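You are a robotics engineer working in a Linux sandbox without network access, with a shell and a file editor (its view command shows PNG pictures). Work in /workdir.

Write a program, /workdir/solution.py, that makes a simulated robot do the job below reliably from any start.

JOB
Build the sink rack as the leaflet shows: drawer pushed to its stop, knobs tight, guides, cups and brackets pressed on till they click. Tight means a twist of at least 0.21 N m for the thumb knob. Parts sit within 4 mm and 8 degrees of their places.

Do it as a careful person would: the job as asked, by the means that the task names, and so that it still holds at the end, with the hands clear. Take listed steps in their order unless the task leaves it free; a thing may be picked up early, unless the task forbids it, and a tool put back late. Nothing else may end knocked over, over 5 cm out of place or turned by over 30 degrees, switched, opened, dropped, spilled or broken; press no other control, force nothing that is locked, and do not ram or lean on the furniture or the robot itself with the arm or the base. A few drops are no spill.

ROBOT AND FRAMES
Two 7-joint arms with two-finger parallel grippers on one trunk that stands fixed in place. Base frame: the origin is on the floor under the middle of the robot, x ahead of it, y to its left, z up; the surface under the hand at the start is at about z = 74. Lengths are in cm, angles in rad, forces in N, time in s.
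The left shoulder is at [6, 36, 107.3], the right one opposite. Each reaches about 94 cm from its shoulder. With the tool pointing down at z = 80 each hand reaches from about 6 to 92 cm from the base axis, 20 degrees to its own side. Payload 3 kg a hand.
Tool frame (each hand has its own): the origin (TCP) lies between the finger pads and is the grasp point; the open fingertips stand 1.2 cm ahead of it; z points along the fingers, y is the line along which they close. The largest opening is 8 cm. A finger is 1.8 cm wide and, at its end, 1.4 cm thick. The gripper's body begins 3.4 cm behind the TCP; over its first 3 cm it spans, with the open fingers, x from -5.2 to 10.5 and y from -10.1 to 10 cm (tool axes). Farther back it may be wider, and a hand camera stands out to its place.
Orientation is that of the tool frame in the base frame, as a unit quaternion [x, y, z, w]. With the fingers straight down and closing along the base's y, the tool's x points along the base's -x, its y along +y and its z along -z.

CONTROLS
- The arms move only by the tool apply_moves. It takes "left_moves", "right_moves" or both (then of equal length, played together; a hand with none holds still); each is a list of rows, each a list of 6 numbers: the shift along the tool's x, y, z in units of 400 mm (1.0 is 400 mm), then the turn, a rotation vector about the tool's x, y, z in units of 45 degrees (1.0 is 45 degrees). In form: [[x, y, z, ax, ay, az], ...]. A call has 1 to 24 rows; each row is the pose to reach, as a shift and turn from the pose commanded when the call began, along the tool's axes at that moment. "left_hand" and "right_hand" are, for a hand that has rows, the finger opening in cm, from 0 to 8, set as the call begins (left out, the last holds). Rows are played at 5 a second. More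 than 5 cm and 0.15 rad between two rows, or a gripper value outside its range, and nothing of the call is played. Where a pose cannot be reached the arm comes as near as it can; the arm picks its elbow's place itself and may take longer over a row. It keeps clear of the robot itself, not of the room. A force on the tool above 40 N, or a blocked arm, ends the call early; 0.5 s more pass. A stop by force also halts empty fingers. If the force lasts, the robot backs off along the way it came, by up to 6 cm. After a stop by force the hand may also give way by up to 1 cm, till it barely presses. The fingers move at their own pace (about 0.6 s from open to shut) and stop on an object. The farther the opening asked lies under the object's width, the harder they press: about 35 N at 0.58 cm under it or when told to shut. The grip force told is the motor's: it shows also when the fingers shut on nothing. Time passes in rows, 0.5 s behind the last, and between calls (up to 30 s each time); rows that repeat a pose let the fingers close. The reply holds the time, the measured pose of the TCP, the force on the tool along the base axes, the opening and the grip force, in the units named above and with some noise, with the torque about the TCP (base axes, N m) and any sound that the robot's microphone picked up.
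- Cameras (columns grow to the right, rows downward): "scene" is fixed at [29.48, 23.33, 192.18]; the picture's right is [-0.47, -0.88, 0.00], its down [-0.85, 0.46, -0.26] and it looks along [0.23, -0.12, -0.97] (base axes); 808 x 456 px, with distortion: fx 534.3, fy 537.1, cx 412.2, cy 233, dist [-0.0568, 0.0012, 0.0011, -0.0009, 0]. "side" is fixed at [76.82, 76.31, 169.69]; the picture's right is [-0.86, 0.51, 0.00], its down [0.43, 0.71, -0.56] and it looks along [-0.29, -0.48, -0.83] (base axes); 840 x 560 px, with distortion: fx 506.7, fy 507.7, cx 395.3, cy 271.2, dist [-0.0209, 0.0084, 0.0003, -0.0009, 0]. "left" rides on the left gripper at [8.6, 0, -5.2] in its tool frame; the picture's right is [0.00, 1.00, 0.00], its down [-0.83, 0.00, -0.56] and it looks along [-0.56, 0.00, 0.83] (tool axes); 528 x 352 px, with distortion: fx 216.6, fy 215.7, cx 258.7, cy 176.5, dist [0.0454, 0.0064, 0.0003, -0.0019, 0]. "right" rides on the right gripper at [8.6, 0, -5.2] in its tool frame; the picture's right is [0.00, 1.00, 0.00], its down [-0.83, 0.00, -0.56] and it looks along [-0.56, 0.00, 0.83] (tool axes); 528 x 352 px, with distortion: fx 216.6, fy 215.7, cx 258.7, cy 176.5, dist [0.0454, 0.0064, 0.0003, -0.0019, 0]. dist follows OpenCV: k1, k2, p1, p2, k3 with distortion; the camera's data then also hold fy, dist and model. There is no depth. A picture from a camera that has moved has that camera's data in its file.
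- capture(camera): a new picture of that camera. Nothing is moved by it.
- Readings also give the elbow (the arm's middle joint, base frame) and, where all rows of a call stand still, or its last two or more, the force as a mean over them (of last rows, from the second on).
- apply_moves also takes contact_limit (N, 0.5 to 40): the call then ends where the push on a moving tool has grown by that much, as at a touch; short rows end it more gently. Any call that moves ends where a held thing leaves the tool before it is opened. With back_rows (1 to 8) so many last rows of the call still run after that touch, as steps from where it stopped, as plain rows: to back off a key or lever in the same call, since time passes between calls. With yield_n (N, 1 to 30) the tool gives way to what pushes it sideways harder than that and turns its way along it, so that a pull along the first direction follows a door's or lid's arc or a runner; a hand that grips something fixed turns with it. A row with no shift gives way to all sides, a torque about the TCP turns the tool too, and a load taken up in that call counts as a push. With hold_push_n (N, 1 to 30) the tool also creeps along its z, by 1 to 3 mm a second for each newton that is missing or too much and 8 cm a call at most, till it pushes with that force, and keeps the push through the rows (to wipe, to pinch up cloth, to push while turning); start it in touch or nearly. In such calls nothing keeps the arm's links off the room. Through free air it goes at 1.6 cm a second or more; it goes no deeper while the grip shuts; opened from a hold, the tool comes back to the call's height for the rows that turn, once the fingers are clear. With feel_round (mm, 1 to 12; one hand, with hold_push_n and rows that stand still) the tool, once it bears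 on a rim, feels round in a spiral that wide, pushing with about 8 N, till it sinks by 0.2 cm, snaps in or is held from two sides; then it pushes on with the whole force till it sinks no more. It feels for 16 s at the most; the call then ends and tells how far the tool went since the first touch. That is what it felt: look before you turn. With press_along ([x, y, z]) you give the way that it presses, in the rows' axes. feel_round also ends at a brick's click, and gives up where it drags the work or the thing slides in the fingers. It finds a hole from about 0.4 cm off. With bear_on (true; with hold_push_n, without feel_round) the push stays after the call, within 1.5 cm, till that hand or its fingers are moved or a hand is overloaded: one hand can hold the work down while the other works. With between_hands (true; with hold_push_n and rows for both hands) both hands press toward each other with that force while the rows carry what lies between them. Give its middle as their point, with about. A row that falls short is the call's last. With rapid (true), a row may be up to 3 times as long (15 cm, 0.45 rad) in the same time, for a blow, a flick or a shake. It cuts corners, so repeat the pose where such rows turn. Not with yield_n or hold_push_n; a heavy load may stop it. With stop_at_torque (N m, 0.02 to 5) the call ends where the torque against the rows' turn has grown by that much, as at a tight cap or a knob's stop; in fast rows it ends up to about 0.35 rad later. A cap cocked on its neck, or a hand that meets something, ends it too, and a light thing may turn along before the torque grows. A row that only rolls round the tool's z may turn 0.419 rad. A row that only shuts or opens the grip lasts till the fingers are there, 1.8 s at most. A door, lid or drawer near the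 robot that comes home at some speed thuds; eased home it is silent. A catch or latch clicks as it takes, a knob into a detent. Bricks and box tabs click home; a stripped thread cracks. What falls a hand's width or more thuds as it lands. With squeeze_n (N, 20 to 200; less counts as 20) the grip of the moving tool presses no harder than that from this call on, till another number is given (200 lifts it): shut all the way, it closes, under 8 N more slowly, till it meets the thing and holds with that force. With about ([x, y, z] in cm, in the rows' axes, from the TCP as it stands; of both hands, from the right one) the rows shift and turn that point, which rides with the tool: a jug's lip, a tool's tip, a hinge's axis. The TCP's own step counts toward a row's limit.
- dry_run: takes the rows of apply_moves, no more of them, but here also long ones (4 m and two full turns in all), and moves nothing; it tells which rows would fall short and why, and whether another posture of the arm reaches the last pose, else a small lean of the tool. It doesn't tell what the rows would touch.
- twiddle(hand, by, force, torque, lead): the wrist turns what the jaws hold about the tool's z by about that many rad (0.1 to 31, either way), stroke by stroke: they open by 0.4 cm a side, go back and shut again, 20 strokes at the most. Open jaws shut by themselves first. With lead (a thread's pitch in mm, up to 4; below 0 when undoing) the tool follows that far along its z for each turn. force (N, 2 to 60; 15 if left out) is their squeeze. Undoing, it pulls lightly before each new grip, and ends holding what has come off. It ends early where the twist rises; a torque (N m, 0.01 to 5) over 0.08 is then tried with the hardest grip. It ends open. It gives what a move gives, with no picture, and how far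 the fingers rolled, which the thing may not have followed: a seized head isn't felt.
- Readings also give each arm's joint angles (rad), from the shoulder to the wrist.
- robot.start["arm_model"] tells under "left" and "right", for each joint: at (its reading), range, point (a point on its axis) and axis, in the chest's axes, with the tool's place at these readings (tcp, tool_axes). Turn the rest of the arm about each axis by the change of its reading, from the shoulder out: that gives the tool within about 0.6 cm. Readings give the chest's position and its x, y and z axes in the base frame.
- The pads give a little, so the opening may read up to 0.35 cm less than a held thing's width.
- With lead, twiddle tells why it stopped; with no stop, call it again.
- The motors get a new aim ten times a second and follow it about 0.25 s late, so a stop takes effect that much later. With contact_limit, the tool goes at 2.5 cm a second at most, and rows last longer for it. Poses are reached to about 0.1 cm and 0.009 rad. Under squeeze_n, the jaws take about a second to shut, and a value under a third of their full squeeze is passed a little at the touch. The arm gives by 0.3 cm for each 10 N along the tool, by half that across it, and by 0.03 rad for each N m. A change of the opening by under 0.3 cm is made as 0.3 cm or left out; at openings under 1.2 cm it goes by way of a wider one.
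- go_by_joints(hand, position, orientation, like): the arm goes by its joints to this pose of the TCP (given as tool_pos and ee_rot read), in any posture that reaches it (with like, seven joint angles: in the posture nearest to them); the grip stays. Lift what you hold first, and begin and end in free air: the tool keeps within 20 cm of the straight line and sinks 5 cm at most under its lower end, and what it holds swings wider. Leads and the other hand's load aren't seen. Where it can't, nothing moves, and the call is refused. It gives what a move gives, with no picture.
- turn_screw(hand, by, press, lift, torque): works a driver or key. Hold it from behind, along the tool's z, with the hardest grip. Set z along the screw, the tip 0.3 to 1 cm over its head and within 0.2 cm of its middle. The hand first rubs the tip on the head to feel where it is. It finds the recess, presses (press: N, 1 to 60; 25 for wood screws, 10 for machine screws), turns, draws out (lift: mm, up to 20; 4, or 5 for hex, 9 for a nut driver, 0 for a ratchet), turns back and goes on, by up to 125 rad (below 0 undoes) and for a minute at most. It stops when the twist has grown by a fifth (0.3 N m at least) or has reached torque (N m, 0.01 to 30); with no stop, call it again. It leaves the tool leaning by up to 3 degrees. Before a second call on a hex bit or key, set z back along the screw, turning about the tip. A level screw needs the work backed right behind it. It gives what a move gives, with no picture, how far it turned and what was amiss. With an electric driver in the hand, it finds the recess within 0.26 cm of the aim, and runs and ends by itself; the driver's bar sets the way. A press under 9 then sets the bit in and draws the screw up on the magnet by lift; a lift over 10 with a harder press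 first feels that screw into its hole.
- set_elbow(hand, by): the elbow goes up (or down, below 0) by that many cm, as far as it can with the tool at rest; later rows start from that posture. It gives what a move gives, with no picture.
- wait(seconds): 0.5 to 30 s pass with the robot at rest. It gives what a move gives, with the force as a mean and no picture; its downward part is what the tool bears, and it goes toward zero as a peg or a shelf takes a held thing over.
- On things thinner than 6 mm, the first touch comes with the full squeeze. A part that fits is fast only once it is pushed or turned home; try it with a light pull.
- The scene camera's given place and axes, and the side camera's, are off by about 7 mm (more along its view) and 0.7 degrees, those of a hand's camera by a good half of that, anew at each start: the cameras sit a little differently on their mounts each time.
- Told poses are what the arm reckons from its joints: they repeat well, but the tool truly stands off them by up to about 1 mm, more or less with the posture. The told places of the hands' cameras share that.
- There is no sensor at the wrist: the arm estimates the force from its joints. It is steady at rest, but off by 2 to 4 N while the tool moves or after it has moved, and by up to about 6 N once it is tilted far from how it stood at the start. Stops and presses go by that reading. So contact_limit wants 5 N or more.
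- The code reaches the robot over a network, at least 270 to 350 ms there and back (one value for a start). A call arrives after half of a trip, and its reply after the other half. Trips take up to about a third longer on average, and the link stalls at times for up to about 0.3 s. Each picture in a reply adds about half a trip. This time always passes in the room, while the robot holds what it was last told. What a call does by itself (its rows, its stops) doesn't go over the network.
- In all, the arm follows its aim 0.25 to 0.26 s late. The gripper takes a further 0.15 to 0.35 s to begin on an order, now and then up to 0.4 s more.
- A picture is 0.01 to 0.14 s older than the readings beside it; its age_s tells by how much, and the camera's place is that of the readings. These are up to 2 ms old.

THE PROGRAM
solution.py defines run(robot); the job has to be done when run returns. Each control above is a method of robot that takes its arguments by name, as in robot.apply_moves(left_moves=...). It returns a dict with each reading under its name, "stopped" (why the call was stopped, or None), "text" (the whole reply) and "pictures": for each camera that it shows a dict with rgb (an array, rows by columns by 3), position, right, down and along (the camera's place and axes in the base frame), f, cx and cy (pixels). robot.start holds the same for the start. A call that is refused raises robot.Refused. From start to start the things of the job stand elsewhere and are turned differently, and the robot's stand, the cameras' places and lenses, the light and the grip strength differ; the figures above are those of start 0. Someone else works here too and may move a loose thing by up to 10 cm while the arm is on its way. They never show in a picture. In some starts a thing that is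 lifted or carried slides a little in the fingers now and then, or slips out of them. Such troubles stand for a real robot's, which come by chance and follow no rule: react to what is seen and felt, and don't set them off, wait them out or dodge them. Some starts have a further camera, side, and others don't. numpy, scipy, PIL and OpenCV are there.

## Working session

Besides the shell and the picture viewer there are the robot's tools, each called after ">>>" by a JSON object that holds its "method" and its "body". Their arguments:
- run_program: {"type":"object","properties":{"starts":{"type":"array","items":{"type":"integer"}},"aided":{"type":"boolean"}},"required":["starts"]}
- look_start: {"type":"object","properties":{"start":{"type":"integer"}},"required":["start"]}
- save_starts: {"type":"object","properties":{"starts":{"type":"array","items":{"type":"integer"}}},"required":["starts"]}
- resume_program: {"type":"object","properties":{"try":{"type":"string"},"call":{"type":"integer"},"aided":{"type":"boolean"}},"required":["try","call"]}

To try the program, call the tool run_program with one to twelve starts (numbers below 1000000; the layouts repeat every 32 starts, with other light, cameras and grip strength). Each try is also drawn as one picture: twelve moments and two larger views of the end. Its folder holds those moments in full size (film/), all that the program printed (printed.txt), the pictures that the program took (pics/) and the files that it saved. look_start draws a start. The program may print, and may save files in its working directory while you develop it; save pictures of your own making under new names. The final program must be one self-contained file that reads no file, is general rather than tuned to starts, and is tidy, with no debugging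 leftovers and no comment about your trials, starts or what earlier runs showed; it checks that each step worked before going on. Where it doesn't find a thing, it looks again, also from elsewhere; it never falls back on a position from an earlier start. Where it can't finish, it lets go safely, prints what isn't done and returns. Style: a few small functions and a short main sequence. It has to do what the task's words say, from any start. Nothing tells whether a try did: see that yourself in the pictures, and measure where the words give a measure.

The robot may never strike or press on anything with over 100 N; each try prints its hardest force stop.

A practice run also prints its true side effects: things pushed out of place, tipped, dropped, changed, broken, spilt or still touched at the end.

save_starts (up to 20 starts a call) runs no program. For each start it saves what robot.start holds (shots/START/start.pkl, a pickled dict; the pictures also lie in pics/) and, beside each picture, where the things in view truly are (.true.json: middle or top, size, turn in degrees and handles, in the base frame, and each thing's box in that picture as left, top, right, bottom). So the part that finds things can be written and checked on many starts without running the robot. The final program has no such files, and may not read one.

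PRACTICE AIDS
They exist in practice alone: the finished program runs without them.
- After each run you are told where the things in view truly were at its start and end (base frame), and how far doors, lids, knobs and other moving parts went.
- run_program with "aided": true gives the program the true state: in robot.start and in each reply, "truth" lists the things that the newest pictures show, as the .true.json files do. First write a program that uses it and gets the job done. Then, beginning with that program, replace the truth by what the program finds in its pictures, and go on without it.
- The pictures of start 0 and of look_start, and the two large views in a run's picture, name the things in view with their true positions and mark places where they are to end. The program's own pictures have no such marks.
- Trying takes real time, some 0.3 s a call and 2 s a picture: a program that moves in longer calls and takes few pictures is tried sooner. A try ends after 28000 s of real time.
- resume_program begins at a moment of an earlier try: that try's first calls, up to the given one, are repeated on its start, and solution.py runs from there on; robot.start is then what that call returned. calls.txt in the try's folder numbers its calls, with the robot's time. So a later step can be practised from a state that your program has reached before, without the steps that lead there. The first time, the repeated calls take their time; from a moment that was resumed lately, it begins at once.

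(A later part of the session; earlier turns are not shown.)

```bash
cd /workdir; cat src/a_geom.py src/b_models.py
```

```text
"""Builds the sink rack with two arms, guided by the hand cameras.

Every part is found by fitting its model to pictures. A part that lies the wrong way for its place is
passed from hand to hand until one hand has a grip that can fit it. Lengths are in cm; a pose is a
4 x 4 matrix.
"""
import contextlib
import functools
import itertools
from dataclasses import dataclass, field, replace

import cv2
import numpy as np
from scipy.linalg import eigh
from scipy.ndimage import map_coordinates
from scipy.spatial.transform import Rotation

cv2.setNumThreads(1)
RANDOM = np.random.default_rng(0)
X, Y, Z = np.eye(3)
SAME = np.eye(4)
TABLE = 74.0


class Trouble(Exception):
    """A step did not go as it should."""


class Blocked(Trouble):
    """An arm could not get where it was to go."""


# ------------------------------------------------------------------ geometry

def unit(v):
    return v / (np.linalg.norm(v, axis=-1, keepdims=True) + 1e-12)


def shift(*v):
    pose = np.eye(4)
    pose[:3, 3] = np.ravel(v)
    return pose


def turn(axis, degrees):
    pose = np.eye(4)
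    pose[:3, :3] = cv2.Rodrigues(unit(np.asarray(axis, float)) * np.radians(degrees))[0]
    return pose


def frame(origin, approach, closing):
    """Pose with its z along `approach` and its y toward `closing`."""
    z = unit(np.asarray(approach, float))
    y = unit(closing - np.dot(closing, z) * z)
    pose = shift(origin)
    pose[:3, :3] = np.column_stack([np.cross(y, z), y, z])
    return pose


def inv(pose):
    return np.linalg.inv(pose)


def carry(pose, points):
    """The points as one pose, or each of many poses, carries them."""
    points = np.asarray(points, float)
    origin = pose[..., :3, 3] if points.ndim == 1 else pose[..., None, :3, 3]
    return points @ np.swapaxes(pose[..., :3, :3], -1, -2) + origin


def twist(pose):
    """Shift and rotation vector of a pose."""
    return np.concatenate([pose[..., :3, 3], Rotation.from_matrix(pose[..., :3, :3]).as_rotvec()], axis=-1)


def untwist(six):
    pose = shift(six[:3])
    pose[:3, :3] = cv2.Rodrigues(np.array(six[3:], float))[0]
    return pose


def gap(a, b):
    """Distance and angle (degrees) between two poses."""
    six = twist(inv(a) @ b)
    return np.linalg.norm(six[:3]), np.degrees(np.linalg.norm(six[3:]))


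def raised(pose, height):
    return shift(0, 0, height) @ pose


def backed(pose, distance):
    return pose @ shift(0, 0, -distance)


def spaced(a, b, pitch):
    """Points at the middles of equal steps from a to b."""
    count = max(1, int(round(np.linalg.norm(b - a) / pitch)))
    return a + np.outer((np.arange(count) + 0.5) / count, b - a)


def circle(radius, a=0.0, b=0.0, sides=20):
    angles = np.arange(sides) * 2 * np.pi / sides
    return np.c_[a + radius * np.cos(angles), b + radius * np.sin(angles)]


def oblong(xs, ys):
    return [(xs[0], ys[0]), (xs[1], ys[0]), (xs[1], ys[1]), (xs[0], ys[1])]


def about(middle, half):
    return middle - half, middle + half


def anticlockwise(outline):
    flat = np.array(outline, float)
    return flat if cv2.contourArea(flat.astype(np.float32), oriented=True) > 0 else flat[::-1]


class Prism:
    """A convex outline drawn out along one axis; `curved` marks an outline that stands for a curve."""

    def __init__(self, outline, span, tint=None, axis=2, curved=False):
        flat, up = anticlockwise(outline), np.eye(3)[axis]
        bottom, top = (np.roll(np.c_[flat, np.full(len(flat), level)], axis + 1, axis=1) for level in sorted(span))
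        sides = unit(np.cross(np.roll(bottom, -1, axis=0) - bottom, up))
        self.tint, self.corners = tint, np.vstack([bottom, top])
        self.normals = np.vstack([sides, -up, up])
        self.offsets = np.r_[(sides * bottom).sum(1), -up @ bottom[0], up @ top[0]]
        self.edges = []
        for i, j in zip(range(len(flat)), np.roll(range(len(flat)), -1)):
            self.edges += [(bottom[i], bottom[j], sides[i], -up, False), (top[i], top[j], sides[i], up, False),
                           (bottom[j], top[j], sides[i], sides[j], curved)]


def block(xs, ys, zs, tint=None):
    return Prism(oblong(xs, ys), zs, tint)


def cylinder(radius, span, tint=None, at=(0, 0), axis=2):
    return Prism(circle(radius, *at), span, tint, axis, curved=True)


def walls(xs, ys, zs, thick, tint=None):
    inner = (ys[0] + thick, ys[1] - thick)
    return [block(xs, (ys[0], inner[0]), zs, tint), block(xs, (inner[1], ys[1]), zs, tint),
            block((xs[0], xs[0] + thick), inner, zs, tint), block((xs[1] - thick, xs[1]), inner, zs, tint)]


class Shape:
    """A union of prisms, with points along its edges. `marks` are patches on top: (outline, height, tint)."""

    def __init__(self, pieces, marks=(), pitch=0.3):
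        self.pieces = pieces
        self.corners = np.vstack([piece.corners for piece in pieces])
        self.middle = (self.corners.min(0) + self.corners.max(0)) / 2
        self.radius = np.linalg.norm(self.corners - self.middle, axis=1).max()
        self.normals = np.vstack([piece.normals for piece in pieces])
        self.offsets = np.concatenate([piece.offsets for piece in pieces])
        self.firsts = np.cumsum([0] + [len(piece.offsets) for piece in pieces[:-1]])
        self.patches = [(piece.corners, piece.tint) for piece in pieces if piece.tint]
        edges = [(*edge, False) for piece in pieces for edge in piece.edges]
        for outline, height, tint in marks:
            ring = np.c_[anticlockwise(outline), np.full(len(outline), height)]
            self.patches.append((ring, tint))
            edges += [(a, b, Z, Z, False, True) for a, b in zip(ring, np.roll(ring, -1, axis=0))]
        self.patch_corners = np.array([corner for corners, _ in self.patches for corner in corners])
        self.patch_firsts = np.cumsum([0] + [len(corners) for corners, _ in self.patches])
        runs = [spaced(a, b, pitch) for a, b, *_ in edges]
        points, edge_of = np.vstack(runs), np.repeat(np.arange(len(edges)), [len(run) for run in runs])
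        start, end, face_a, face_b, curved, mark = (np.array(column)[edge_of] for column in zip(*edges))
        along = unit(end - start)
        keep = mark | np.where(curved, self.depth(points + 0.01 * face_a) > 0, self.is_crease(points, along, face_a))
        self.points, self.along, self.face_a, self.face_b, self.curved = (column[keep] for column in (points, along, face_a, face_b, curved))

    def depth(self, points):
        """About the distance from the surface, below zero inside."""
        return np.maximum.reduceat(points @ self.normals.T - self.offsets, self.firsts, axis=1).min(1)

    def is_crease(self, points, along, face):
        """Whether the union really has an edge there, not a seam in a flat face or inside it."""
        across = np.cross(along, face)
        angles = (np.arange(24) + 0.5) * np.pi / 12
        inside = sum(self.depth(points + 0.02 * (np.cos(a) * face + np.sin(a) * across)) < 1e-6 for a in angles)
        return (inside != 12) & (inside < 23)

    def hides(self, points, eye, margin=-0.012):
        """Whether the shape, grown by the margin, lies between each point and the eye."""
        near = points @ self.normals.T - self.offsets - margin
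        slope = (eye @ self.normals.T - self.offsets - margin) - near
        crossing = -near / np.where(np.abs(slope) < 1e-9, 1e-9, slope)
        enter = np.maximum.reduceat(np.where(slope < -1e-9, crossing, 0.0), self.firsts, axis=1)
        leave = np.minimum.reduceat(np.where(slope < -1e-9, 1.0, crossing), self.firsts, axis=1)
        return (enter < np.minimum(leave, 1.0)).any(1)

    def seen_from(self, eye):
        """Indices of the edge points that show from the eye."""
        to_eye = eye - self.points
        front_a, front_b = (to_eye * self.face_a).sum(1) > 0, (to_eye * self.face_b).sum(1) > 0
        index = np.flatnonzero(np.where(self.curved, front_a != front_b, front_a | front_b))
        return index[~self.hides(self.points[index], eye)]


# ------------------------------------------------------------------ the hand

FINGERTIP, HALF_FINGER, WIDEST = 1.2, 0.9, 8.0
BODY = np.array([[(-2.2, -10.1, -5.0), (2.2, 10.1, -3.4)], [(-3.1, -10.1, -10.3), (3.1, 10.1, -5.0)],
                 [(3.0, -2.0, -9.5), (10.5, 2.0, -4.8)], [(-5.2, -1.8, -8.8), (-3.0, 1.8, -4.6)],
                 [(-4.4, -4.4, -16.0), (4.4, 4.4, -10.3)]]) + [(-0.5, -0.5, -0.5), (0.5, 0.5, 0.2)]
HAND_BALLS = np.array([(0, y, -7, 4.6) for y in (-7.5, -2.5, 2.5, 7.5)] + [(0, y, -1.3, 2.6) for y in (-3.5, 0, 3.5)]
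                      + [(8, 0, -7, 3.4), (0, 0, -13, 5), (0, 0, -21, 6.5)], float)


def hand_boxes(narrow, wide):
    """Lowest and highest corners of the boxes that the hand fills between two openings."""
    steps = [(HALF_FINGER, 1.4, -0.5, FINGERTIP), (1.05, 2.0, -1.7, -0.5), (1.05, 2.7, -3.4, -1.7)]
    fingers = [[(-half, narrow / 2, back), (half, wide / 2 + thick, front)] for half, thick, back, front in steps]
    return np.vstack([fingers, np.sort(np.multiply(fingers, (1, -1, 1)), axis=1), BODY])


def skin(boxes, pitches):
    """Points on the faces of the boxes."""
    points = []
    for (low, high), pitch in zip(boxes, pitches):
        grid = np.array(list(itertools.product(*(np.linspace(a, b, int((b - a) / pitch) + 2) for a, b in zip(low, high)))))
        points.append(grid[((grid == low) | (grid == high)).any(1)])
    return np.vstack(points)


@functools.lru_cache(64)
def hand_skin(narrow, wide):
    return skin(hand_boxes(narrow, wide), [0.7] * 6 + [1.4] * 4 + [2.5])


def outside(boxes, points):
    """How far the nearest of the points is from the boxes."""
    return np.maximum(boxes[:, None, 0] - points, points - boxes[:, None, 1]).max(2).min()


def box_gaps(boxes, others, poses):
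    """Least gap between the boxes and the other boxes, for each pose of these."""
    theirs = poses[:, :3, :3].swapaxes(1, 2)
    mine = np.broadcast_to(np.eye(3), theirs.shape)
    axes = np.concatenate([mine, theirs, unit(np.cross(mine[:, :, None], theirs[:, None])).reshape(-1, 9, 3)], axis=1).swapaxes(1, 2)
    (a, half_a), (b, half_b) = ((some.mean(-2) @ along, np.ptp(some, axis=-2) / 2 @ np.abs(along))
                                for some, along in ((boxes, axes), (others, theirs @ axes)))
    b += poses[:, None, :3, 3] @ axes
    return (np.abs(a[:, :, None] - b[:, None]) - half_a[:, :, None] - half_b[:, None]).max(3).min((1, 2))


def finger_pieces(opening):
    outlines = [[(0, -0.5), (0, 1.2), (1.35, 1.2), (1.65, -0.5)], [(0.8, -0.5), (1.65, -0.5), (2.1, -1.5), (1.1, -1.5)],
                [(1.1, -1.5), (2.1, -1.5), (2.8, -2.8), (2.8, -4.5), (1.6, -4.5)]]
    return [Prism((np.array(outline) + (opening / 2, 0)) * (side, 1), about(0, half), tint, axis=0)
            for side in (-1, 1) for outline, half, tint in zip(outlines, (0.95, 1.0, 1.05), ('dark', None, None))]


# ------------------------------------------------------------------ the parts

@dataclass(eq=False)
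class Grip:
    """Where the tool stands on a part. `fits` marks a grip with which the part can be put in its place. The open fingers
    leave `play` on each side and may stay back by `give`. Grips of one `family` differ only by a turn that leaves the part alike."""
    pose: np.ndarray
    width: float
    cost: float
    fits: bool
    play: float
    give: float
    family: int = 0

    @property
    def opening(self):
        return min(WIDEST, self.width + 2 * self.play)

    def boxes(self):
        """What the hand fills as it comes in along its axis and closes."""
        return hand_boxes(self.width, self.opening) - [[[0, 0, 6], [0, 0, 0]]]


def pinch(tip, approach, closing, width, tilts=(0,), cost=0.0, fits=False, play=0.7, give=0.45):
    """Grips whose fingertips come as far as `tip`: one for each tilt and each side for the camera."""
    grips = []
    for tilt in tilts:
        lead = FINGERTIP * np.cos(np.radians(tilt)) + HALF_FINGER * abs(np.sin(np.radians(tilt)))
        pose = frame(tip - lead * approach, approach, closing) @ turn(Y, tilt)
        grips += [Grip(pose @ turn(Z, roll), width, cost + abs(tilt) / 40, fits, play, give) for roll in (0, 180)]
    return grips


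def leaning(*degrees):
    return (0, *degrees, *(-angle for angle in degrees))


@dataclass(eq=False)
class Kind:
    """A sort of thing. Each of its `cues` is a tint, the points where it may show best and the size of the patch; `rests` are
    the ways it can lie flat and `leans` some ways it can lean; `alike` are the turns that leave it the same, `twins` those
    that leave it nearly so but for some dark `telltales`, and `spin` is the axis about which it is round. `plain` is the merit
    that it has when well seen."""
    name: str
    shape: Shape
    cues: list = ()
    rests: list = field(default_factory=lambda: [SAME])
    leans: list = field(default_factory=list)
    grips: list = field(default_factory=list)
    alike: list = field(default_factory=lambda: [SAME])
    spin: np.ndarray = None
    yaws: range = range(0, 360, 15)
    margin: float = 0.05
    twins: list = ()
    dark_parts: list = ()
    plain: float = 0.55

    def levers(self, pose):
        """How far the thing, in that pose, reaches out from each of the room's axes through its middle."""
        corners = (self.shape.corners - self.shape.middle) @ pose[:3, :3].T
        return np.sqrt(((corners ** 2).sum(1, keepdims=True) - corners ** 2).max(0))

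    def spread(self, pose):
        """How far off a first guess at its pose may be."""
        loose, levers = bool(self.leans), self.levers(pose)
        return np.r_[[0.4 + 0.05 * self.shape.radius] * 2, 0.3 * loose, [0.12 * loose] * 2, 0.4 / np.sqrt(levers[2] + 3)]

    def slack(self, pose):
        """How far off a good guess may be."""
        turning = np.minimum(0.35 / self.levers(pose), 0.15)
        return np.r_[0.35, 0.35, 0.15, turning[:2] if self.leans else [0.004] * 2, turning[2]]

    def angle(self, pose, other):
        """Degrees between two poses, as far as they can be told apart."""
        if self.spin is None:
            return min(gap(pose @ same, other)[1] for same in self.alike)
        axis = other[:3, :3] @ self.spin
        return np.degrees(np.arccos(np.clip(max((pose @ same)[:3, :3] @ self.spin @ axis for same in self.alike), -1, 1)))

    def __post_init__(self):
        grips = []
        for (family, grip), same in itertools.product(enumerate(self.grips), self.alike):
            pose = same @ grip.pose
            fresh = all(np.abs(pose - other.pose).max() > 1e-6 for other in grips)
            if fresh and outside(grip.boxes(), carry(inv(pose), self.shape.points)) > -0.04:
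                grips.append(replace(grip, pose=pose, family=family))
        self.grips = grips


def turns(axis, count):
    return [turn(axis, 360 * k / count) for k in range(count)]


SIDES = (-1, 1)
PLATE_TOP, POST_LENGTH, SHELF_FLOOR, SHELF_TOP, SHELF_WALL = 1.38, 12.5, 0.4, 2.85, 7.1
STUDS = [(11.0 * u, 5.5 * v) for v in (1, -1) for u in SIDES]
RACK_MIDDLE, GUIDE_SPAN, BRACKET_SPAN, CUP_SPAN = -0.1, 8.9, 5.88, 4.22


def base_kind():
    pieces = [block(about(0, 12.6), about(0, 8.1), (0, PLATE_TOP), 'white'),
              block(about(0, 5.95), (7.54, 8.1), (PLATE_TOP, 2.7), 'dark')]
    for u, v in STUDS:
        pieces += walls(about(u, 1.2), about(v + RACK_MIDDLE, 1.2), (PLATE_TOP, 3.77), 0.3, 'white')
    holes = [(circle(0.33, u * GUIDE_SPAN, RACK_MIDDLE + v * 2.6, 12), PLATE_TOP, 'dark') for u in SIDES for v in SIDES]
    return Kind('base', Shape(pieces, holes), [('white', (0, 0, 1.2), 18), ('dark', (0, 7.8, 2.2), 3)], plain=0.46)


def guide_kind():
    pieces = [block(about(0, 0.5), about(0, 3.8), (0, 2), 'dark')]
    pieces += [cylinder(0.29, (-0.78, 0), 'dark', (0, v * 2.6)) for v in SIDES]
    grips = pinch((0, 0, 0.25), -Z, X, 1, leaning(15, 30), fits=True) + pinch((0, 0, 1.1), -Z, X, 1, leaning(20), 1, True)
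    grips += pinch((0, 2.3, 0.25), -Z, X, 1, leaning(20), 0.6, give=1.1) + pinch((0, 0, 1.7), Z, X, 1, cost=0.6, give=1.1)
    for v in (-1.1, 0, 1.1):
        grips += pinch((-0.3, v, 1), -X, Z, 2, leaning(15, 30), give=0.5)
    grips += pinch((0, 2.1, 1), -Y, X, 1, leaning(25)) + pinch((-0.3, 0, 1), -X, Y, 7.6, leaning(15, 30), 7)
    rests = [turn(Y, 90), SAME, turn(Y, 180)]
    leans = [turn(Y, 90) @ turn(Z, side * 12) for side in SIDES] + [turn(Y, 110), turn(Y, 70)]
    return Kind('guide', Shape(pieces, pitch=0.2), [('dark', [(0, 0, 1), (0, 2.4, 1)], 3.5)], rests, leans, grips, turns(Z, 2),
                twins=[shift(Z) @ roll @ shift(-Z) for roll in turns(Y, 8)[1:]], dark_parts=[Shape(pieces[:1]), Shape(pieces[1:], pitch=0.15)], plain=0.66)


def drawer_kind():
    pieces = walls(about(0, 8.25), about(0, 6.5), (0, 6), 0.25, 'beige')
    pieces += [block(about(0, 8), about(0, 6.25), (0, 0.3), 'beige'), block(about(0, 2), (-8.1, -6.5), (3.4, 4.7))]
    grips = pinch((0, 6.38, 3.9), -Z, Y, 0.25, leaning(15, 30), fits=True, play=1.0)
    for u in SIDES:
        grips += pinch((u * 8.13, 0, 3.9), -Z, X, 0.25, leaning(15, 30), 0.3, True, 1.0)
        grips += pinch((u * 3.5, -6.38, 3.9), -Z, Y, 0.25, leaning(15), 1.5, True, 1.0)
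    return Kind('drawer', Shape(pieces, pitch=0.5), [('beige', (0, 0, 3), 13)], grips=grips, twins=[turn(Z, 180)],
                dark_parts=[Shape(pieces[-1:], pitch=0.2)], plain=0.5)


def post_kind():
    pieces = [block(about(0, 0.8), about(0, 0.8), (0, POST_LENGTH), 'wood'), cylinder(0.28, (POST_LENGTH, 14.1))]
    grips = pinch((0, 0, 10.7), -Z, Y, 1.6, leaning(15, 30), fits=True)
    for height in (3, 6.2):
        grips += pinch((-0.65, 0, height), -X, Y, 1.6, leaning(20), 0.3)
    return Kind('post', Shape(pieces), [('wood', (0, 0, 7), 2)], [SAME, turn(Y, 90)], [turn(Y, 80)], grips, turns(Z, 4),
                twins=turns(Z, 16)[1:4])


def shelf_kind():
    pieces = [block(about(0, 12.5), about(0, 7.3), (0, SHELF_FLOOR), 'white')]
    pieces += walls(about(0, 8.64), about(0, 7.3), (SHELF_FLOOR, SHELF_TOP), 0.39, 'white')
    pieces += [block(about(0, 4), (-7.33, -7.3), (0.62, 2.2), 'green')]
    for v, span, half in ((-SHELF_WALL, BRACKET_SPAN, 1.14), (SHELF_WALL, CUP_SPAN, 2.26)):
        pieces += [block(about(a * span + b * half, 0.12), about(v, 0.2), (SHELF_TOP, 3.16), 'dark') for a in SIDES for b in SIDES]
    marks = [(oblong(about(0, 4), (-6.5, -4.5)), SHELF_FLOOR, 'green')]
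    marks += [(circle(0.47, u, v, 12), SHELF_FLOOR, 'dark') for u, v in STUDS]
    grips = []
    for side in SIDES:
        grips += pinch((0, side * SHELF_WALL, 0.8), -Z, Y, 0.39, leaning(15, 30), fits=True, play=0.9)
        grips += pinch((side * 8.45, 0, 0.8), -Z, X, 0.39, leaning(15, 30), 0.8, True, 0.9)
    return Kind('shelf', Shape(pieces, marks), [('green', (0, -5.5, SHELF_FLOOR), 4)], grips=grips, plain=0.38)


def knob_kind():
    pieces = [cylinder(0.8, (0, 2.2), 'brass'), cylinder(1.4, (2.2, 3.76), 'dark')]
    grips = pinch((0, 0, 2.3), -Z, Y, 2.8, fits=True) + pinch((-0.95, 0, 3.1), -X, Y, 2.8, leaning(15, 30), give=0.85)
    grips += pinch((-0.95, 0, 1.05), -X, Y, 1.6, leaning(15, 30), 0.2, give=0.85) + pinch((0, 0, 1.6), Z, Y, 1.6, cost=0.2)
    grips += pinch((-0.95, 0, 1.88), -X, Z, 3.76, leaning(22), 1.5, give=0.85)
    rests, leans = ([turn(Y, tilt) for tilt in tilts] for tilts in ((90, 0, 180), (76, 64, 103)))
    cues = [('brass', (0, 0, 1.1), 2), ('dark', (0, 0, 3.5), 3)]
    return Kind('knob', Shape(pieces, pitch=0.2), cues, rests, leans, grips, turns(Z, 16), Z)


def hook(half, tint):
    """The cap and the lip that go over a wall of the shelf; the lip lies toward -y."""
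    lip = [(-0.22, 0), (-0.55, 0), (-0.55, -1.2), (-0.5, -1.2), (-0.22, -0.95)]
    return [block(about(0, half), about(0, 0.55), (0, 1), tint), Prism(lip, about(0, half), tint, axis=0)]


def bracket_kind():
    leg = [(0.22, 0), (0.55, 0), (0.55, -2.4), (0.5, -2.4), (0.22, -2.15)]
    arm = [[(0.55, -2.4), (0.55, -0.4), (2.05, -0.4), (2.2, -0.55), (2.2, -2.4)], oblong((2.2, 3.3), (-2.4, -1.8)),
           [(3.75, -2.4), (3.75, -0.4), (3.45, -0.4), (3.3, -0.55), (3.3, -2.4)]]
    pieces = hook(0.9, 'orange') + [Prism(leg, about(0, 0.9), 'orange', axis=0)]
    pieces += [Prism(outline, about(0, 0.6), 'orange', axis=0) for outline in arm]
    grips = pinch((0, 0, -0.2), -Z, Y, 1.1, leaning(15, 30), fits=True) + pinch((0, 2.0, -2.0), -Z, X, 1.2, leaning(20), 0.5)
    grips += pinch((0, 2.1, -0.75), Z, X, 1.2, leaning(20, 40)) + pinch((0, 1.2, -1.6), -Y, X, 1.2, leaning(20), 0.2)
    for side in SIDES:
        grips += pinch((side * 0.45, 0, 0.8), side * X, Y, 1.1, leaning(15, 30), give=0.9)
        grips += pinch((side * 0.3, 1.6, -0.8), side * X, Y, 4.3, leaning(15, 30), 1, give=0.6)
        grips += pinch((side * 0.45, 1.8, -1.4), side * X, Z, 2, leaning(15, 30), 0.5, give=0.7)
    rests, leans = ([turn(Y, side * tilt) @ turn(Z, side * -5.6) for side in SIDES for tilt in tilts] for tilts in ((90,), (105, 75)))
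    rests += [SAME, turn(X, 90), turn(X, -90), turn(X, 203)]
    return Kind('bracket', Shape(pieces, pitch=0.15), [('orange', (0, 1.1, -1), 3.5)], rests, leans, grips)


def cup_kind():
    pieces = hook(2.0, 'green') + [block(about(0, 2.5), ys, (-6, 0), 'green') for ys in ((0.22, 0.5), (4.57, 4.85))]
    pieces += [Prism([(u * 2.8, 0.52), (u * 2.5, 0.22), (u * 2.5, 4.85), (u * 2.8, 4.55)], (-6, 0), 'green') for u in SIDES]
    pieces += [block(about(0, 2.5), (0.5, 4.57), (-6, -5.7), 'green')]
    grips = pinch((0, 0, -0.6), -Z, Y, 1.1, leaning(15, 30), fits=True) + pinch((0, 2.9, -2.2), -Z, X, 5.6, leaning(20), 0.5, give=1)
    grips += pinch((0, 2.5, -3.8), Z, X, 5.6, leaning(25), 0.2) + pinch((0, 2.53, -3.8), Z, Y, 4.63, leaning(25), 0.2)
    for side in SIDES:
        grips += pinch((0, 2.53 + side * 0.1, -4.3), side * Y, X, 5.6, leaning(15, 30), give=1.2)
        grips += pinch((-side * 0.4, 2.53, -4.3), side * X, Y, 4.63, leaning(15, 30), give=1.5)
    rests = [SAME, turn(X, 81), turn(X, -90), turn(Y, 90), turn(Y, -90)]
    return Kind('cup', Shape(pieces), [('green', (0, 2.4, -3), 6)], rests, [turn(X, 193)], grips)


def rod_kind():
    pieces = [cylinder(0.48, about(0, 6.8), 'brass', axis=0)]
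    pieces += [cylinder(0.72, (side * 6.8, side * 7.65), 'brass', axis=0) for side in SIDES]
    grips = pinch((0, 0, -0.5), -Z, Y, 0.96, leaning(20), fits=True, give=0.6)
    grips += pinch((2.6, 0, -0.5), -Z, Y, 0.96, leaning(20), 0.6, True, give=0.6)
    grips += pinch((5.7, 0, -0.5), -Z, Y, 0.96, leaning(20), 2, give=0.6)
    return Kind('rod', Shape(pieces), [('brass', [(0, 0, 0), (3, 0, 0), (6, 0, 0)], 3.5)], [SAME], [turn(Y, 8), turn(Y, 16)], grips,
                [a @ b for a in turns(X, 24) for b in turns(Z, 2)], X, range(0, 360, 10))


def tray_kind(fixtures):
    pieces = [block(about(0, 13.17), about(0, 15.67), (0, 0.4), 'grey'), *walls(about(0, 13.5), about(0, 16), (0, 1.05), 0.33, 'grey')]
    pieces += [block(about(u, a), about(v, b), (0.4, top), 'grey') for u, v, a, b, top in fixtures]
    return Kind('tray', Shape(pieces, pitch=0.6), margin=0, plain=0.4)


def leaflet_kind():
    drawings = [(u, v, 1.5, 1.0) for u, v in ((5, 24), (-15, 13.5), (-5, 13.5), (5, 13.5), (15, 13.5), (-10, 5))]
    marks = [(oblong(about(u, a), about(v, b)), 0, 'beige') for u, v, a, b in drawings]
    marks += [(oblong((7.8, 12.2), (8, 9)), 0, 'green')]
    return Kind('leaflet', Shape([block(about(0, 21), (0.5, 31), (-0.5, 0), 'white')], marks, 1.0), rests=[turn(X, 61)])


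@functools.lru_cache(16)
def hand_kind(opening):
    body = [block(*zip(low, high)) for low, high in BODY]
    return Kind('hand', Shape(finger_pieces(opening) + body, pitch=99), margin=0.25)


BASE, GUIDE, DRAWER, POST, SHELF = base_kind(), guide_kind(), drawer_kind(), post_kind(), shelf_kind()
KNOB, BRACKET, CUP, ROD, LEAFLET = knob_kind(), bracket_kind(), cup_kind(), rod_kind(), leaflet_kind()
DRAWER_TRAY = tray_kind([(7.5, -6.8, 4.5, 0.2, 3.15), (10, 0.45, 0.92, 0.9, 1.9), (10, 10.4, 0.92, 0.9, 1.9),
                         (-5, -13.1, 0.3, 1, 1.8), (5, -13.1, 0.3, 1, 1.8)])
SHELF_TRAY = tray_kind([(u * 3.2, -4.97, 1.25, 1.25, 2) for u in (-3, -1, 1, 3)]
                       + [(u * 3.3, -11.55, 0.22, 0.22, 1.2) for u in (-3, -1, 1, 3)])
FLOORS = {DRAWER_TRAY: 0.4, SHELF_TRAY: 0.4, BASE: PLATE_TOP, DRAWER: 0.3, SHELF: SHELF_FLOOR}
COUNTS = {BASE: 1, DRAWER: 1, SHELF: 1, POST: 4, CUP: 2, ROD: 1, KNOB: 4, BRACKET: 2, GUIDE: 2}


@dataclass(eq=False)
class Thing:
    """A thing where it is; `fitted` marks a part of the rack."""
    kind: Kind
    pose: np.ndarray
    fitted: bool = False

    @property
    def middle(self):
        return carry(self.pose, self.kind.shape.middle)


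UNSEEN = Thing(Kind('room that may be taken', Shape([block((25, 110), (-70, 85), (0, 15), 'white'),
                                                     block((76, 110), (-35, 50), (0, 26))], pitch=99)), shift(0, 0, TABLE))
```

```bash
cd /workdir; cat src/c_motion.py
```

```text
# ------------------------------------------------------------------ room to move

class Relief:
    """How high things stand over each spot of the table, as they are and grown sideways."""
    CELL, CORNER, SIZE = 0.2, np.array([15.0, -80.0]), np.array([520, 880])

    def __init__(self, things, ground):
        self.top = ground.astype(np.float32)
        for thing in things:
            for piece in thing.kind.shape.pieces:
                self.add(piece, thing.pose)
        self.near, self.wide = (cv2.dilate(self.top, np.ones((size, size))) for size in (3, 21))

    def crowding(self):
        """How much stands round each spot."""
        return cv2.GaussianBlur(self.wide - TABLE, (0, 0), 5 / self.CELL)

    def add(self, piece, pose):
        corners = carry(pose, piece.corners)
        cells = (corners[:, :2] - self.CORNER) / self.CELL
        low, high = (np.clip(end, 0, self.SIZE).astype(int) for end in (cells.min(0) - 1, cells.max(0) + 2))
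        if (high > low).all():
            covered = np.zeros(high - low, np.uint8)
            cv2.fillConvexPoly(covered, cv2.convexHull(((cells - low)[:, ::-1] * 16).astype(np.int32)), 1, shift=4)
            spots = self.CORNER + (np.argwhere(covered) + low) * self.CELL - pose[:2, 3]
            normals = piece.normals @ pose[:3, :3].T
            up = normals[:, 2] > 0.3
            roof = pose[2, 3] + ((piece.offsets[up] - spots @ normals[up, :2].T) / normals[up, 2]).min(1)
            window = self.top[low[0]:high[0], low[1]:high[1]]
            window[covered > 0] = np.maximum(window[covered > 0], np.minimum(roof, corners[:, 2].max()))

    @classmethod
    def under(cls, points, layer):
        cells = np.clip(np.rint((points[..., :2] - cls.CORNER) / cls.CELL).astype(int), 0, cls.SIZE - 1)
        return layer[cells[..., 0], cells[..., 1]]

    def headroom(self, points, layer):
        """Least height of each set of points over what lies under them."""
        return (points[..., 2] - self.under(points, layer)).min(-1)


BALL_BOTTOM = np.vstack([-Z] + [np.c_[circle(np.sin(a), sides=10), np.full(10, -np.cos(a))] for a in (0.7, 1.35)])


def undersides(balls):
    points = balls[..., None, :3] + balls[..., None, 3:] * BALL_BOTTOM
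    return points.reshape(*balls.shape[:-2], -1, 3)


def apart(balls, others):
    """Least gap between two sets of balls (x, y, z, radius)."""
    a, b = balls[..., :, None, :], others[..., None, :, :]
    return (np.linalg.norm(a[..., :3] - b[..., :3], axis=-1) - a[..., 3] - b[..., 3]).min((-1, -2))


def between(start, goal, step=4.7, long_way=False):
    """Poses on the straight way to the goal; `long_way` rolls the other way round the tool's axis."""
    change = inv(start) @ goal
    x, y, z, w = Rotation.from_matrix(change[:3, :3]).as_quat()
    roll = (np.degrees(2 * np.arctan2(z, w)) + 180) % 360 - 180
    swing = twist(change @ turn(Z, -roll))[3:]
    roll -= 360 * np.sign(roll) * long_way
    angle = np.hypot(np.linalg.norm(swing), np.radians(roll))
    count = int(max(np.linalg.norm(change[:3, 3]) / step, angle / 0.14)) + 1
    return [start @ untwist(np.r_[change[:3, 3], swing] * t) @ turn(Z, roll * t) for t in np.arange(1, count + 1) / count]


def arch(heights):
    """The lowest line without dips that stays over the heights."""
    line = np.array(heights, float)
    for i, j in itertools.combinations(range(len(line)), 2):
        line[i:j + 1] = np.maximum(line[i:j + 1], np.linspace(heights[i], heights[j], j - i + 1))
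    return line


# ------------------------------------------------------------------ the arms

DOWN = frame((0, 0, 0), -Z, Y)
EASY_POSTURE = np.array([0, 0.2, 0, 1.9, 0, 1.0, 0])
POSTURE_PULL = np.array([0, 0, 0.25, 0, 0.08, 0, 0])
EASY_REACH, FULL_REACH = 51, 79


class Arm:
    """One arm: its readings, its kinematics and what it holds (`load`, by `grip`, at `hold` in the tool's frame)."""

    def __init__(self, shop, side):
        self.shop, self.side, self.load, self.grip, self.hold = shop, side, None, None, SAME
        start = shop.robot.start
        model, chest = start['arm_model'][side], np.array(start['chest axes'])
        self.at, self.home, self.limits = self.joints, self.pose, np.array(model['range'])
        self.limits[3, 0], self.limits[5] = 0.5, (-0.1, 3.0)
        self.axes, self.pivots = np.array(model['axis']) @ chest, np.array(model['point']) @ chest + start['chest position']
        self.screws = np.zeros((7, 4, 4))
        self.screws[:, :3, :3] = np.cross(np.eye(3), unit(self.axes)[:, None])
        self.screws[:, :3, 3] = np.cross(self.pivots, unit(self.axes))
        self.camera_fix = SAME

    def reading(self, name):
        return np.array(self.shop.readings[f'{self.side}_{name}'], float)

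    @property
    def joints(self):
        return self.reading('joint angles')

    @property
    def width(self):
        return float(self.reading('width'))

    @property
    def pose(self):
        pose = shift(self.reading('tool_pos'))
        pose[:3, :3] = Rotation.from_quat(self.reading('ee_rot')).as_matrix()
        return pose

    @property
    def other(self):
        return next(arm for arm in self.shop.arms if arm is not self)

    def reach(self, spot):
        return np.linalg.norm((spot - self.pivots[0])[:2])

    def chain(self, joints):
        """Tool poses, and the joints' pivots and axes, for many postures."""
        angles = (joints - self.at)[:, :, None, None]
        steps = SAME + np.sin(angles) * self.screws + (1 - np.cos(angles)) * (self.screws @ self.screws)
        links = np.stack(list(itertools.accumulate(steps.swapaxes(0, 1), np.matmul)), axis=1)
        pivots, axes = (np.einsum('nkij,kj->nki', links[..., :3, :3], v) for v in (self.pivots, self.axes))
        return links[:, 6] @ self.home, pivots + links[..., :3, 3], axes

    def approach(self, joints, goals, pull):
        """One step of the postures toward the goals, and how far off they were."""
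        tools, pivots, axes = self.chain(joints)
        turning = Rotation.from_matrix(goals[:, :3, :3] @ tools[:, :3, :3].swapaxes(1, 2)).as_rotvec()
        miss = np.c_[(goals - tools)[:, :3, 3] / 40, turning]
        size = np.linalg.norm(miss, axis=1, keepdims=True)
        lever = np.concatenate([np.cross(axes, tools[:, None, :3, 3] - pivots) / 40, axes], axis=2)
        cramp = np.maximum(0, self.limits[:, 0] + 0.4 - joints) - np.maximum(0, joints - self.limits[:, 1] + 0.4)
        drift = pull * (0.3 * cramp - POSTURE_PULL * joints)
        wanted = miss * np.minimum(1, 0.6 / (size + 1e-9)) - np.einsum('nki,nk->ni', lever, drift)
        step = lever @ np.linalg.solve(lever.swapaxes(1, 2) @ lever + 2e-3 * np.eye(6), wanted[..., None])
        return joints + drift + step[..., 0], size[:, 0] * 40

    def strain(self, joints):
        """A cost for postures near the ends of the joints' travel or with a twisted arm."""
        margin = np.minimum(joints - self.limits[:, 0], self.limits[:, 1] - joints)
        cost = 8 * (np.maximum(0, 0.5 - margin) ** 2).sum(1) + 0.25 * joints[:, 4] ** 2 + 0.25 * joints[:, 2] ** 2
        return np.where(margin.min(1) > 0.08, cost, np.inf)

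    def postures(self, goals):
        """A posture for each goal and its strain, endless where the goal is out of reach."""
        joints, roll = np.tile(EASY_POSTURE, (len(goals), 1)), self.limits[6].mean()
        for pull in [1] * 16 + [0] * 5:
            joints, miss = self.approach(joints, goals, pull)
            joints[:, :6] = np.clip(joints[:, :6], *self.limits[:6].T)
            joints[:, 6] = (joints[:, 6] - roll + np.pi) % (2 * np.pi) + roll - np.pi
        return joints, np.where(miss < 0.3, self.strain(joints), np.inf)

    def follow(self, poses):
        """The postures along a way from where the arm is, and the worst miss on it."""
        joints, postures, worst = self.joints[None], [], 0
        for pose in poses:
            for pull in (0.5, 0, 0):
                joints, miss = self.approach(joints, pose[None], pull)
                joints = np.clip(joints, *self.limits.T)
            postures.append(joints[0])
            worst = max(worst, miss[0])
        return np.array(postures), worst

    def balls(self, joints=None):
        """Balls that cover the arm (the first six) and its hand, for each posture."""
        tools, pivots, axes = self.chain(self.joints[None] if joints is None else joints)
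        wrist, elbow = pivots[:, 5], pivots[:, 3]
        centres = [wrist + 6 * axes[:, 5], wrist - 6 * axes[:, 5], 0.7 * wrist + 0.3 * elbow, 0.4 * wrist + 0.6 * elbow,
                   elbow, (elbow + pivots[:, 0]) / 2]
        centres = np.concatenate([np.stack(centres, axis=1), carry(tools, HAND_BALLS[:, :3])], axis=1)
        radii = np.r_[6, 6, 8.5, 8.5, 9, 9, HAND_BALLS[:, 3]]
        return np.concatenate([centres, np.broadcast_to(radii[:, None], (*centres.shape[:2], 1))], axis=2)

    def boxes(self):
        """Boxes that cover the hand and its load, in the tool's frame."""
        if not self.load:
            return hand_boxes(0, WIDEST)
        corners = carry(self.hold, self.load.kind.shape.corners)
        return np.vstack([hand_boxes(self.width, self.width), [[corners.min(0), corners.max(0)]]])

    def arm_gaps(self, joints, others):
        """Least gap between this arm and the other, but for that between the hands, for each pair of postures."""
        mine, theirs = self.balls(joints), self.other.balls(others)
        return np.minimum(apart(mine[:, :6], theirs), apart(mine, theirs[:, :6]))

    def gaps(self, joints):
        """How near this arm comes to the other in each of the postures."""
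        hands = box_gaps(self.boxes(), self.other.boxes(), inv(self.chain(joints)[0]) @ self.other.pose)
        return np.minimum(hands, self.arm_gaps(joints, self.other.joints[None]))

    def costs(self, goals, relief):
        """Strain of each goal, endless where the arm cannot take it or would touch things; and the postures."""
        joints, strain = self.postures(goals)
        return np.where(relief.headroom(undersides(self.balls(joints)[:, :6]), relief.wide) > 0, strain, np.inf), joints

    def outline(self):
        """Points of the hand and its load, in the tool's frame."""
        opening = round(self.width, 1)
        load = [carry(self.hold, self.load.kind.shape.points[::3])] if self.load else []
        return np.vstack([hand_skin(opening, opening), *load])

    def play(self, poses, opening=None, **options):
        """Moves through the poses; returns the last reply."""
        if opening is not None:
            options[f'{self.side}_hand'] = float(np.clip(opening, 0, WIDEST))
        for first in range(0, len(poses), 21):
            rows = twist(inv(self.pose) @ np.array(poses[first:first + 21])) / np.repeat([40, np.pi / 4], 3)
            reply = self.shop.call('apply_moves', **{f'{self.side}_moves': rows.tolist()}, **options)
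            if reply['stopped']:
                break
        return reply

    def slide(self, goal, step=2.5, **options):
        """Moves straight to the goal through free air."""
        stopped = self.play(between(self.pose, goal, step), **options)['stopped']
        if stopped:
            raise Blocked(f'the {self.side} arm was stopped: {stopped}')

    def withdraw(self, distance):
        """Draws the hand back along its axis, slowly at first."""
        start = self.pose
        self.slide(backed(start, 3), 0.8)
        self.slide(backed(start, distance), 3.5)

    def route(self, goal, relief, long_way):
        """Poses that go up, over whatever is in the way, and down to the goal."""
        start = self.pose
        level = np.array([start] + between(start, goal, 3.5, long_way))
        heights = level[:, 2, 3] + np.maximum(0, 1.5 - relief.headroom(carry(level, self.outline()), relief.wide))
        for _ in range(2):
            level[:, 2, 3] = arch(heights)
            joints, miss = self.follow(level)
            room = relief.headroom(undersides(self.balls(joints)[:, :6]), relief.wide)
            heights = level[:, 2, 3] + np.maximum(0, 1 - room)
            if room.min() > 0:
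                break
        level[:, 2, 3] = arch(heights)
        poses = between(start, level[0], 3.5) + [level[0]] if level[0, 2, 3] > start[2, 3] + 0.2 else []
        poses += [pose for a, b in zip(level, level[1:]) for pose in between(a, b)]
        poses += [level[-1]] + between(level[-1], goal, 2.5) if level[-1, 2, 3] > goal[2, 3] + 0.01 else []
        return poses, joints, miss

    def travel(self, goal, opening=None, clearance=3.0):
        """Takes the tool to the goal, clear of the things and of the other arm."""
        relief = self.shop.relief()
        poses, joints, miss = self.route(goal, relief, False)
        if miss > 1:
            poses, joints, miss = min((poses, joints, miss), self.route(goal, relief, True), key=lambda way: way[2])
        if self.gaps(joints).min() < min(clearance, self.gaps(self.joints[None])[0] - 0.5):
            if clearance < 1 or self.other.load or gap(self.other.pose, self.other.rest)[0] < 5:
                raise Blocked('the other arm is in the way')
            self.other.park()
            return self.travel(goal, opening, clearance)
        if miss > 3 or abs(self.joints[2]) > 1.4 and not (self.load or self.other.load):
            self.play([self.pose], opening)
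            self.swing_to(goal)
        else:
            stopped = self.play(poses + poses[-1:], opening)['stopped']
            if stopped:
                raise Blocked(f'the {self.side} arm was stopped: {stopped}')
        distance, angle = gap(self.pose, goal)
        if distance > 1 or angle > 3:
            self.swing_to(goal)

    def swing_to(self, goal):
        """Reaches the goal in a fresh posture by way of the joints, high over the table."""
        if gap(self.other.pose, self.other.rest)[0] > 5 and not self.other.load:
            self.other.park()
        high, above = (raised(pose, max(0, 116 - pose[2, 3])) for pose in (self.pose, goal))
        self.slide(high, 4.5)
        self.shop.call('go_by_joints', hand=self.side, position=above[:3, 3].tolist(), like=self.postures(goal[None])[0][0].tolist(),
                       orientation=Rotation.from_matrix(above[:3, :3]).as_quat().tolist())
        self.slide(goal, 4)
        if gap(self.pose, goal)[0] > 1:
            raise Blocked(f'the {self.side} arm falls short')

    @property
    def rest(self):
        return shift(40, self.pivots[0, 1] * 1.45, 112) @ DOWN

    def park(self):
        self.travel(self.rest, clearance=0.5)
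```

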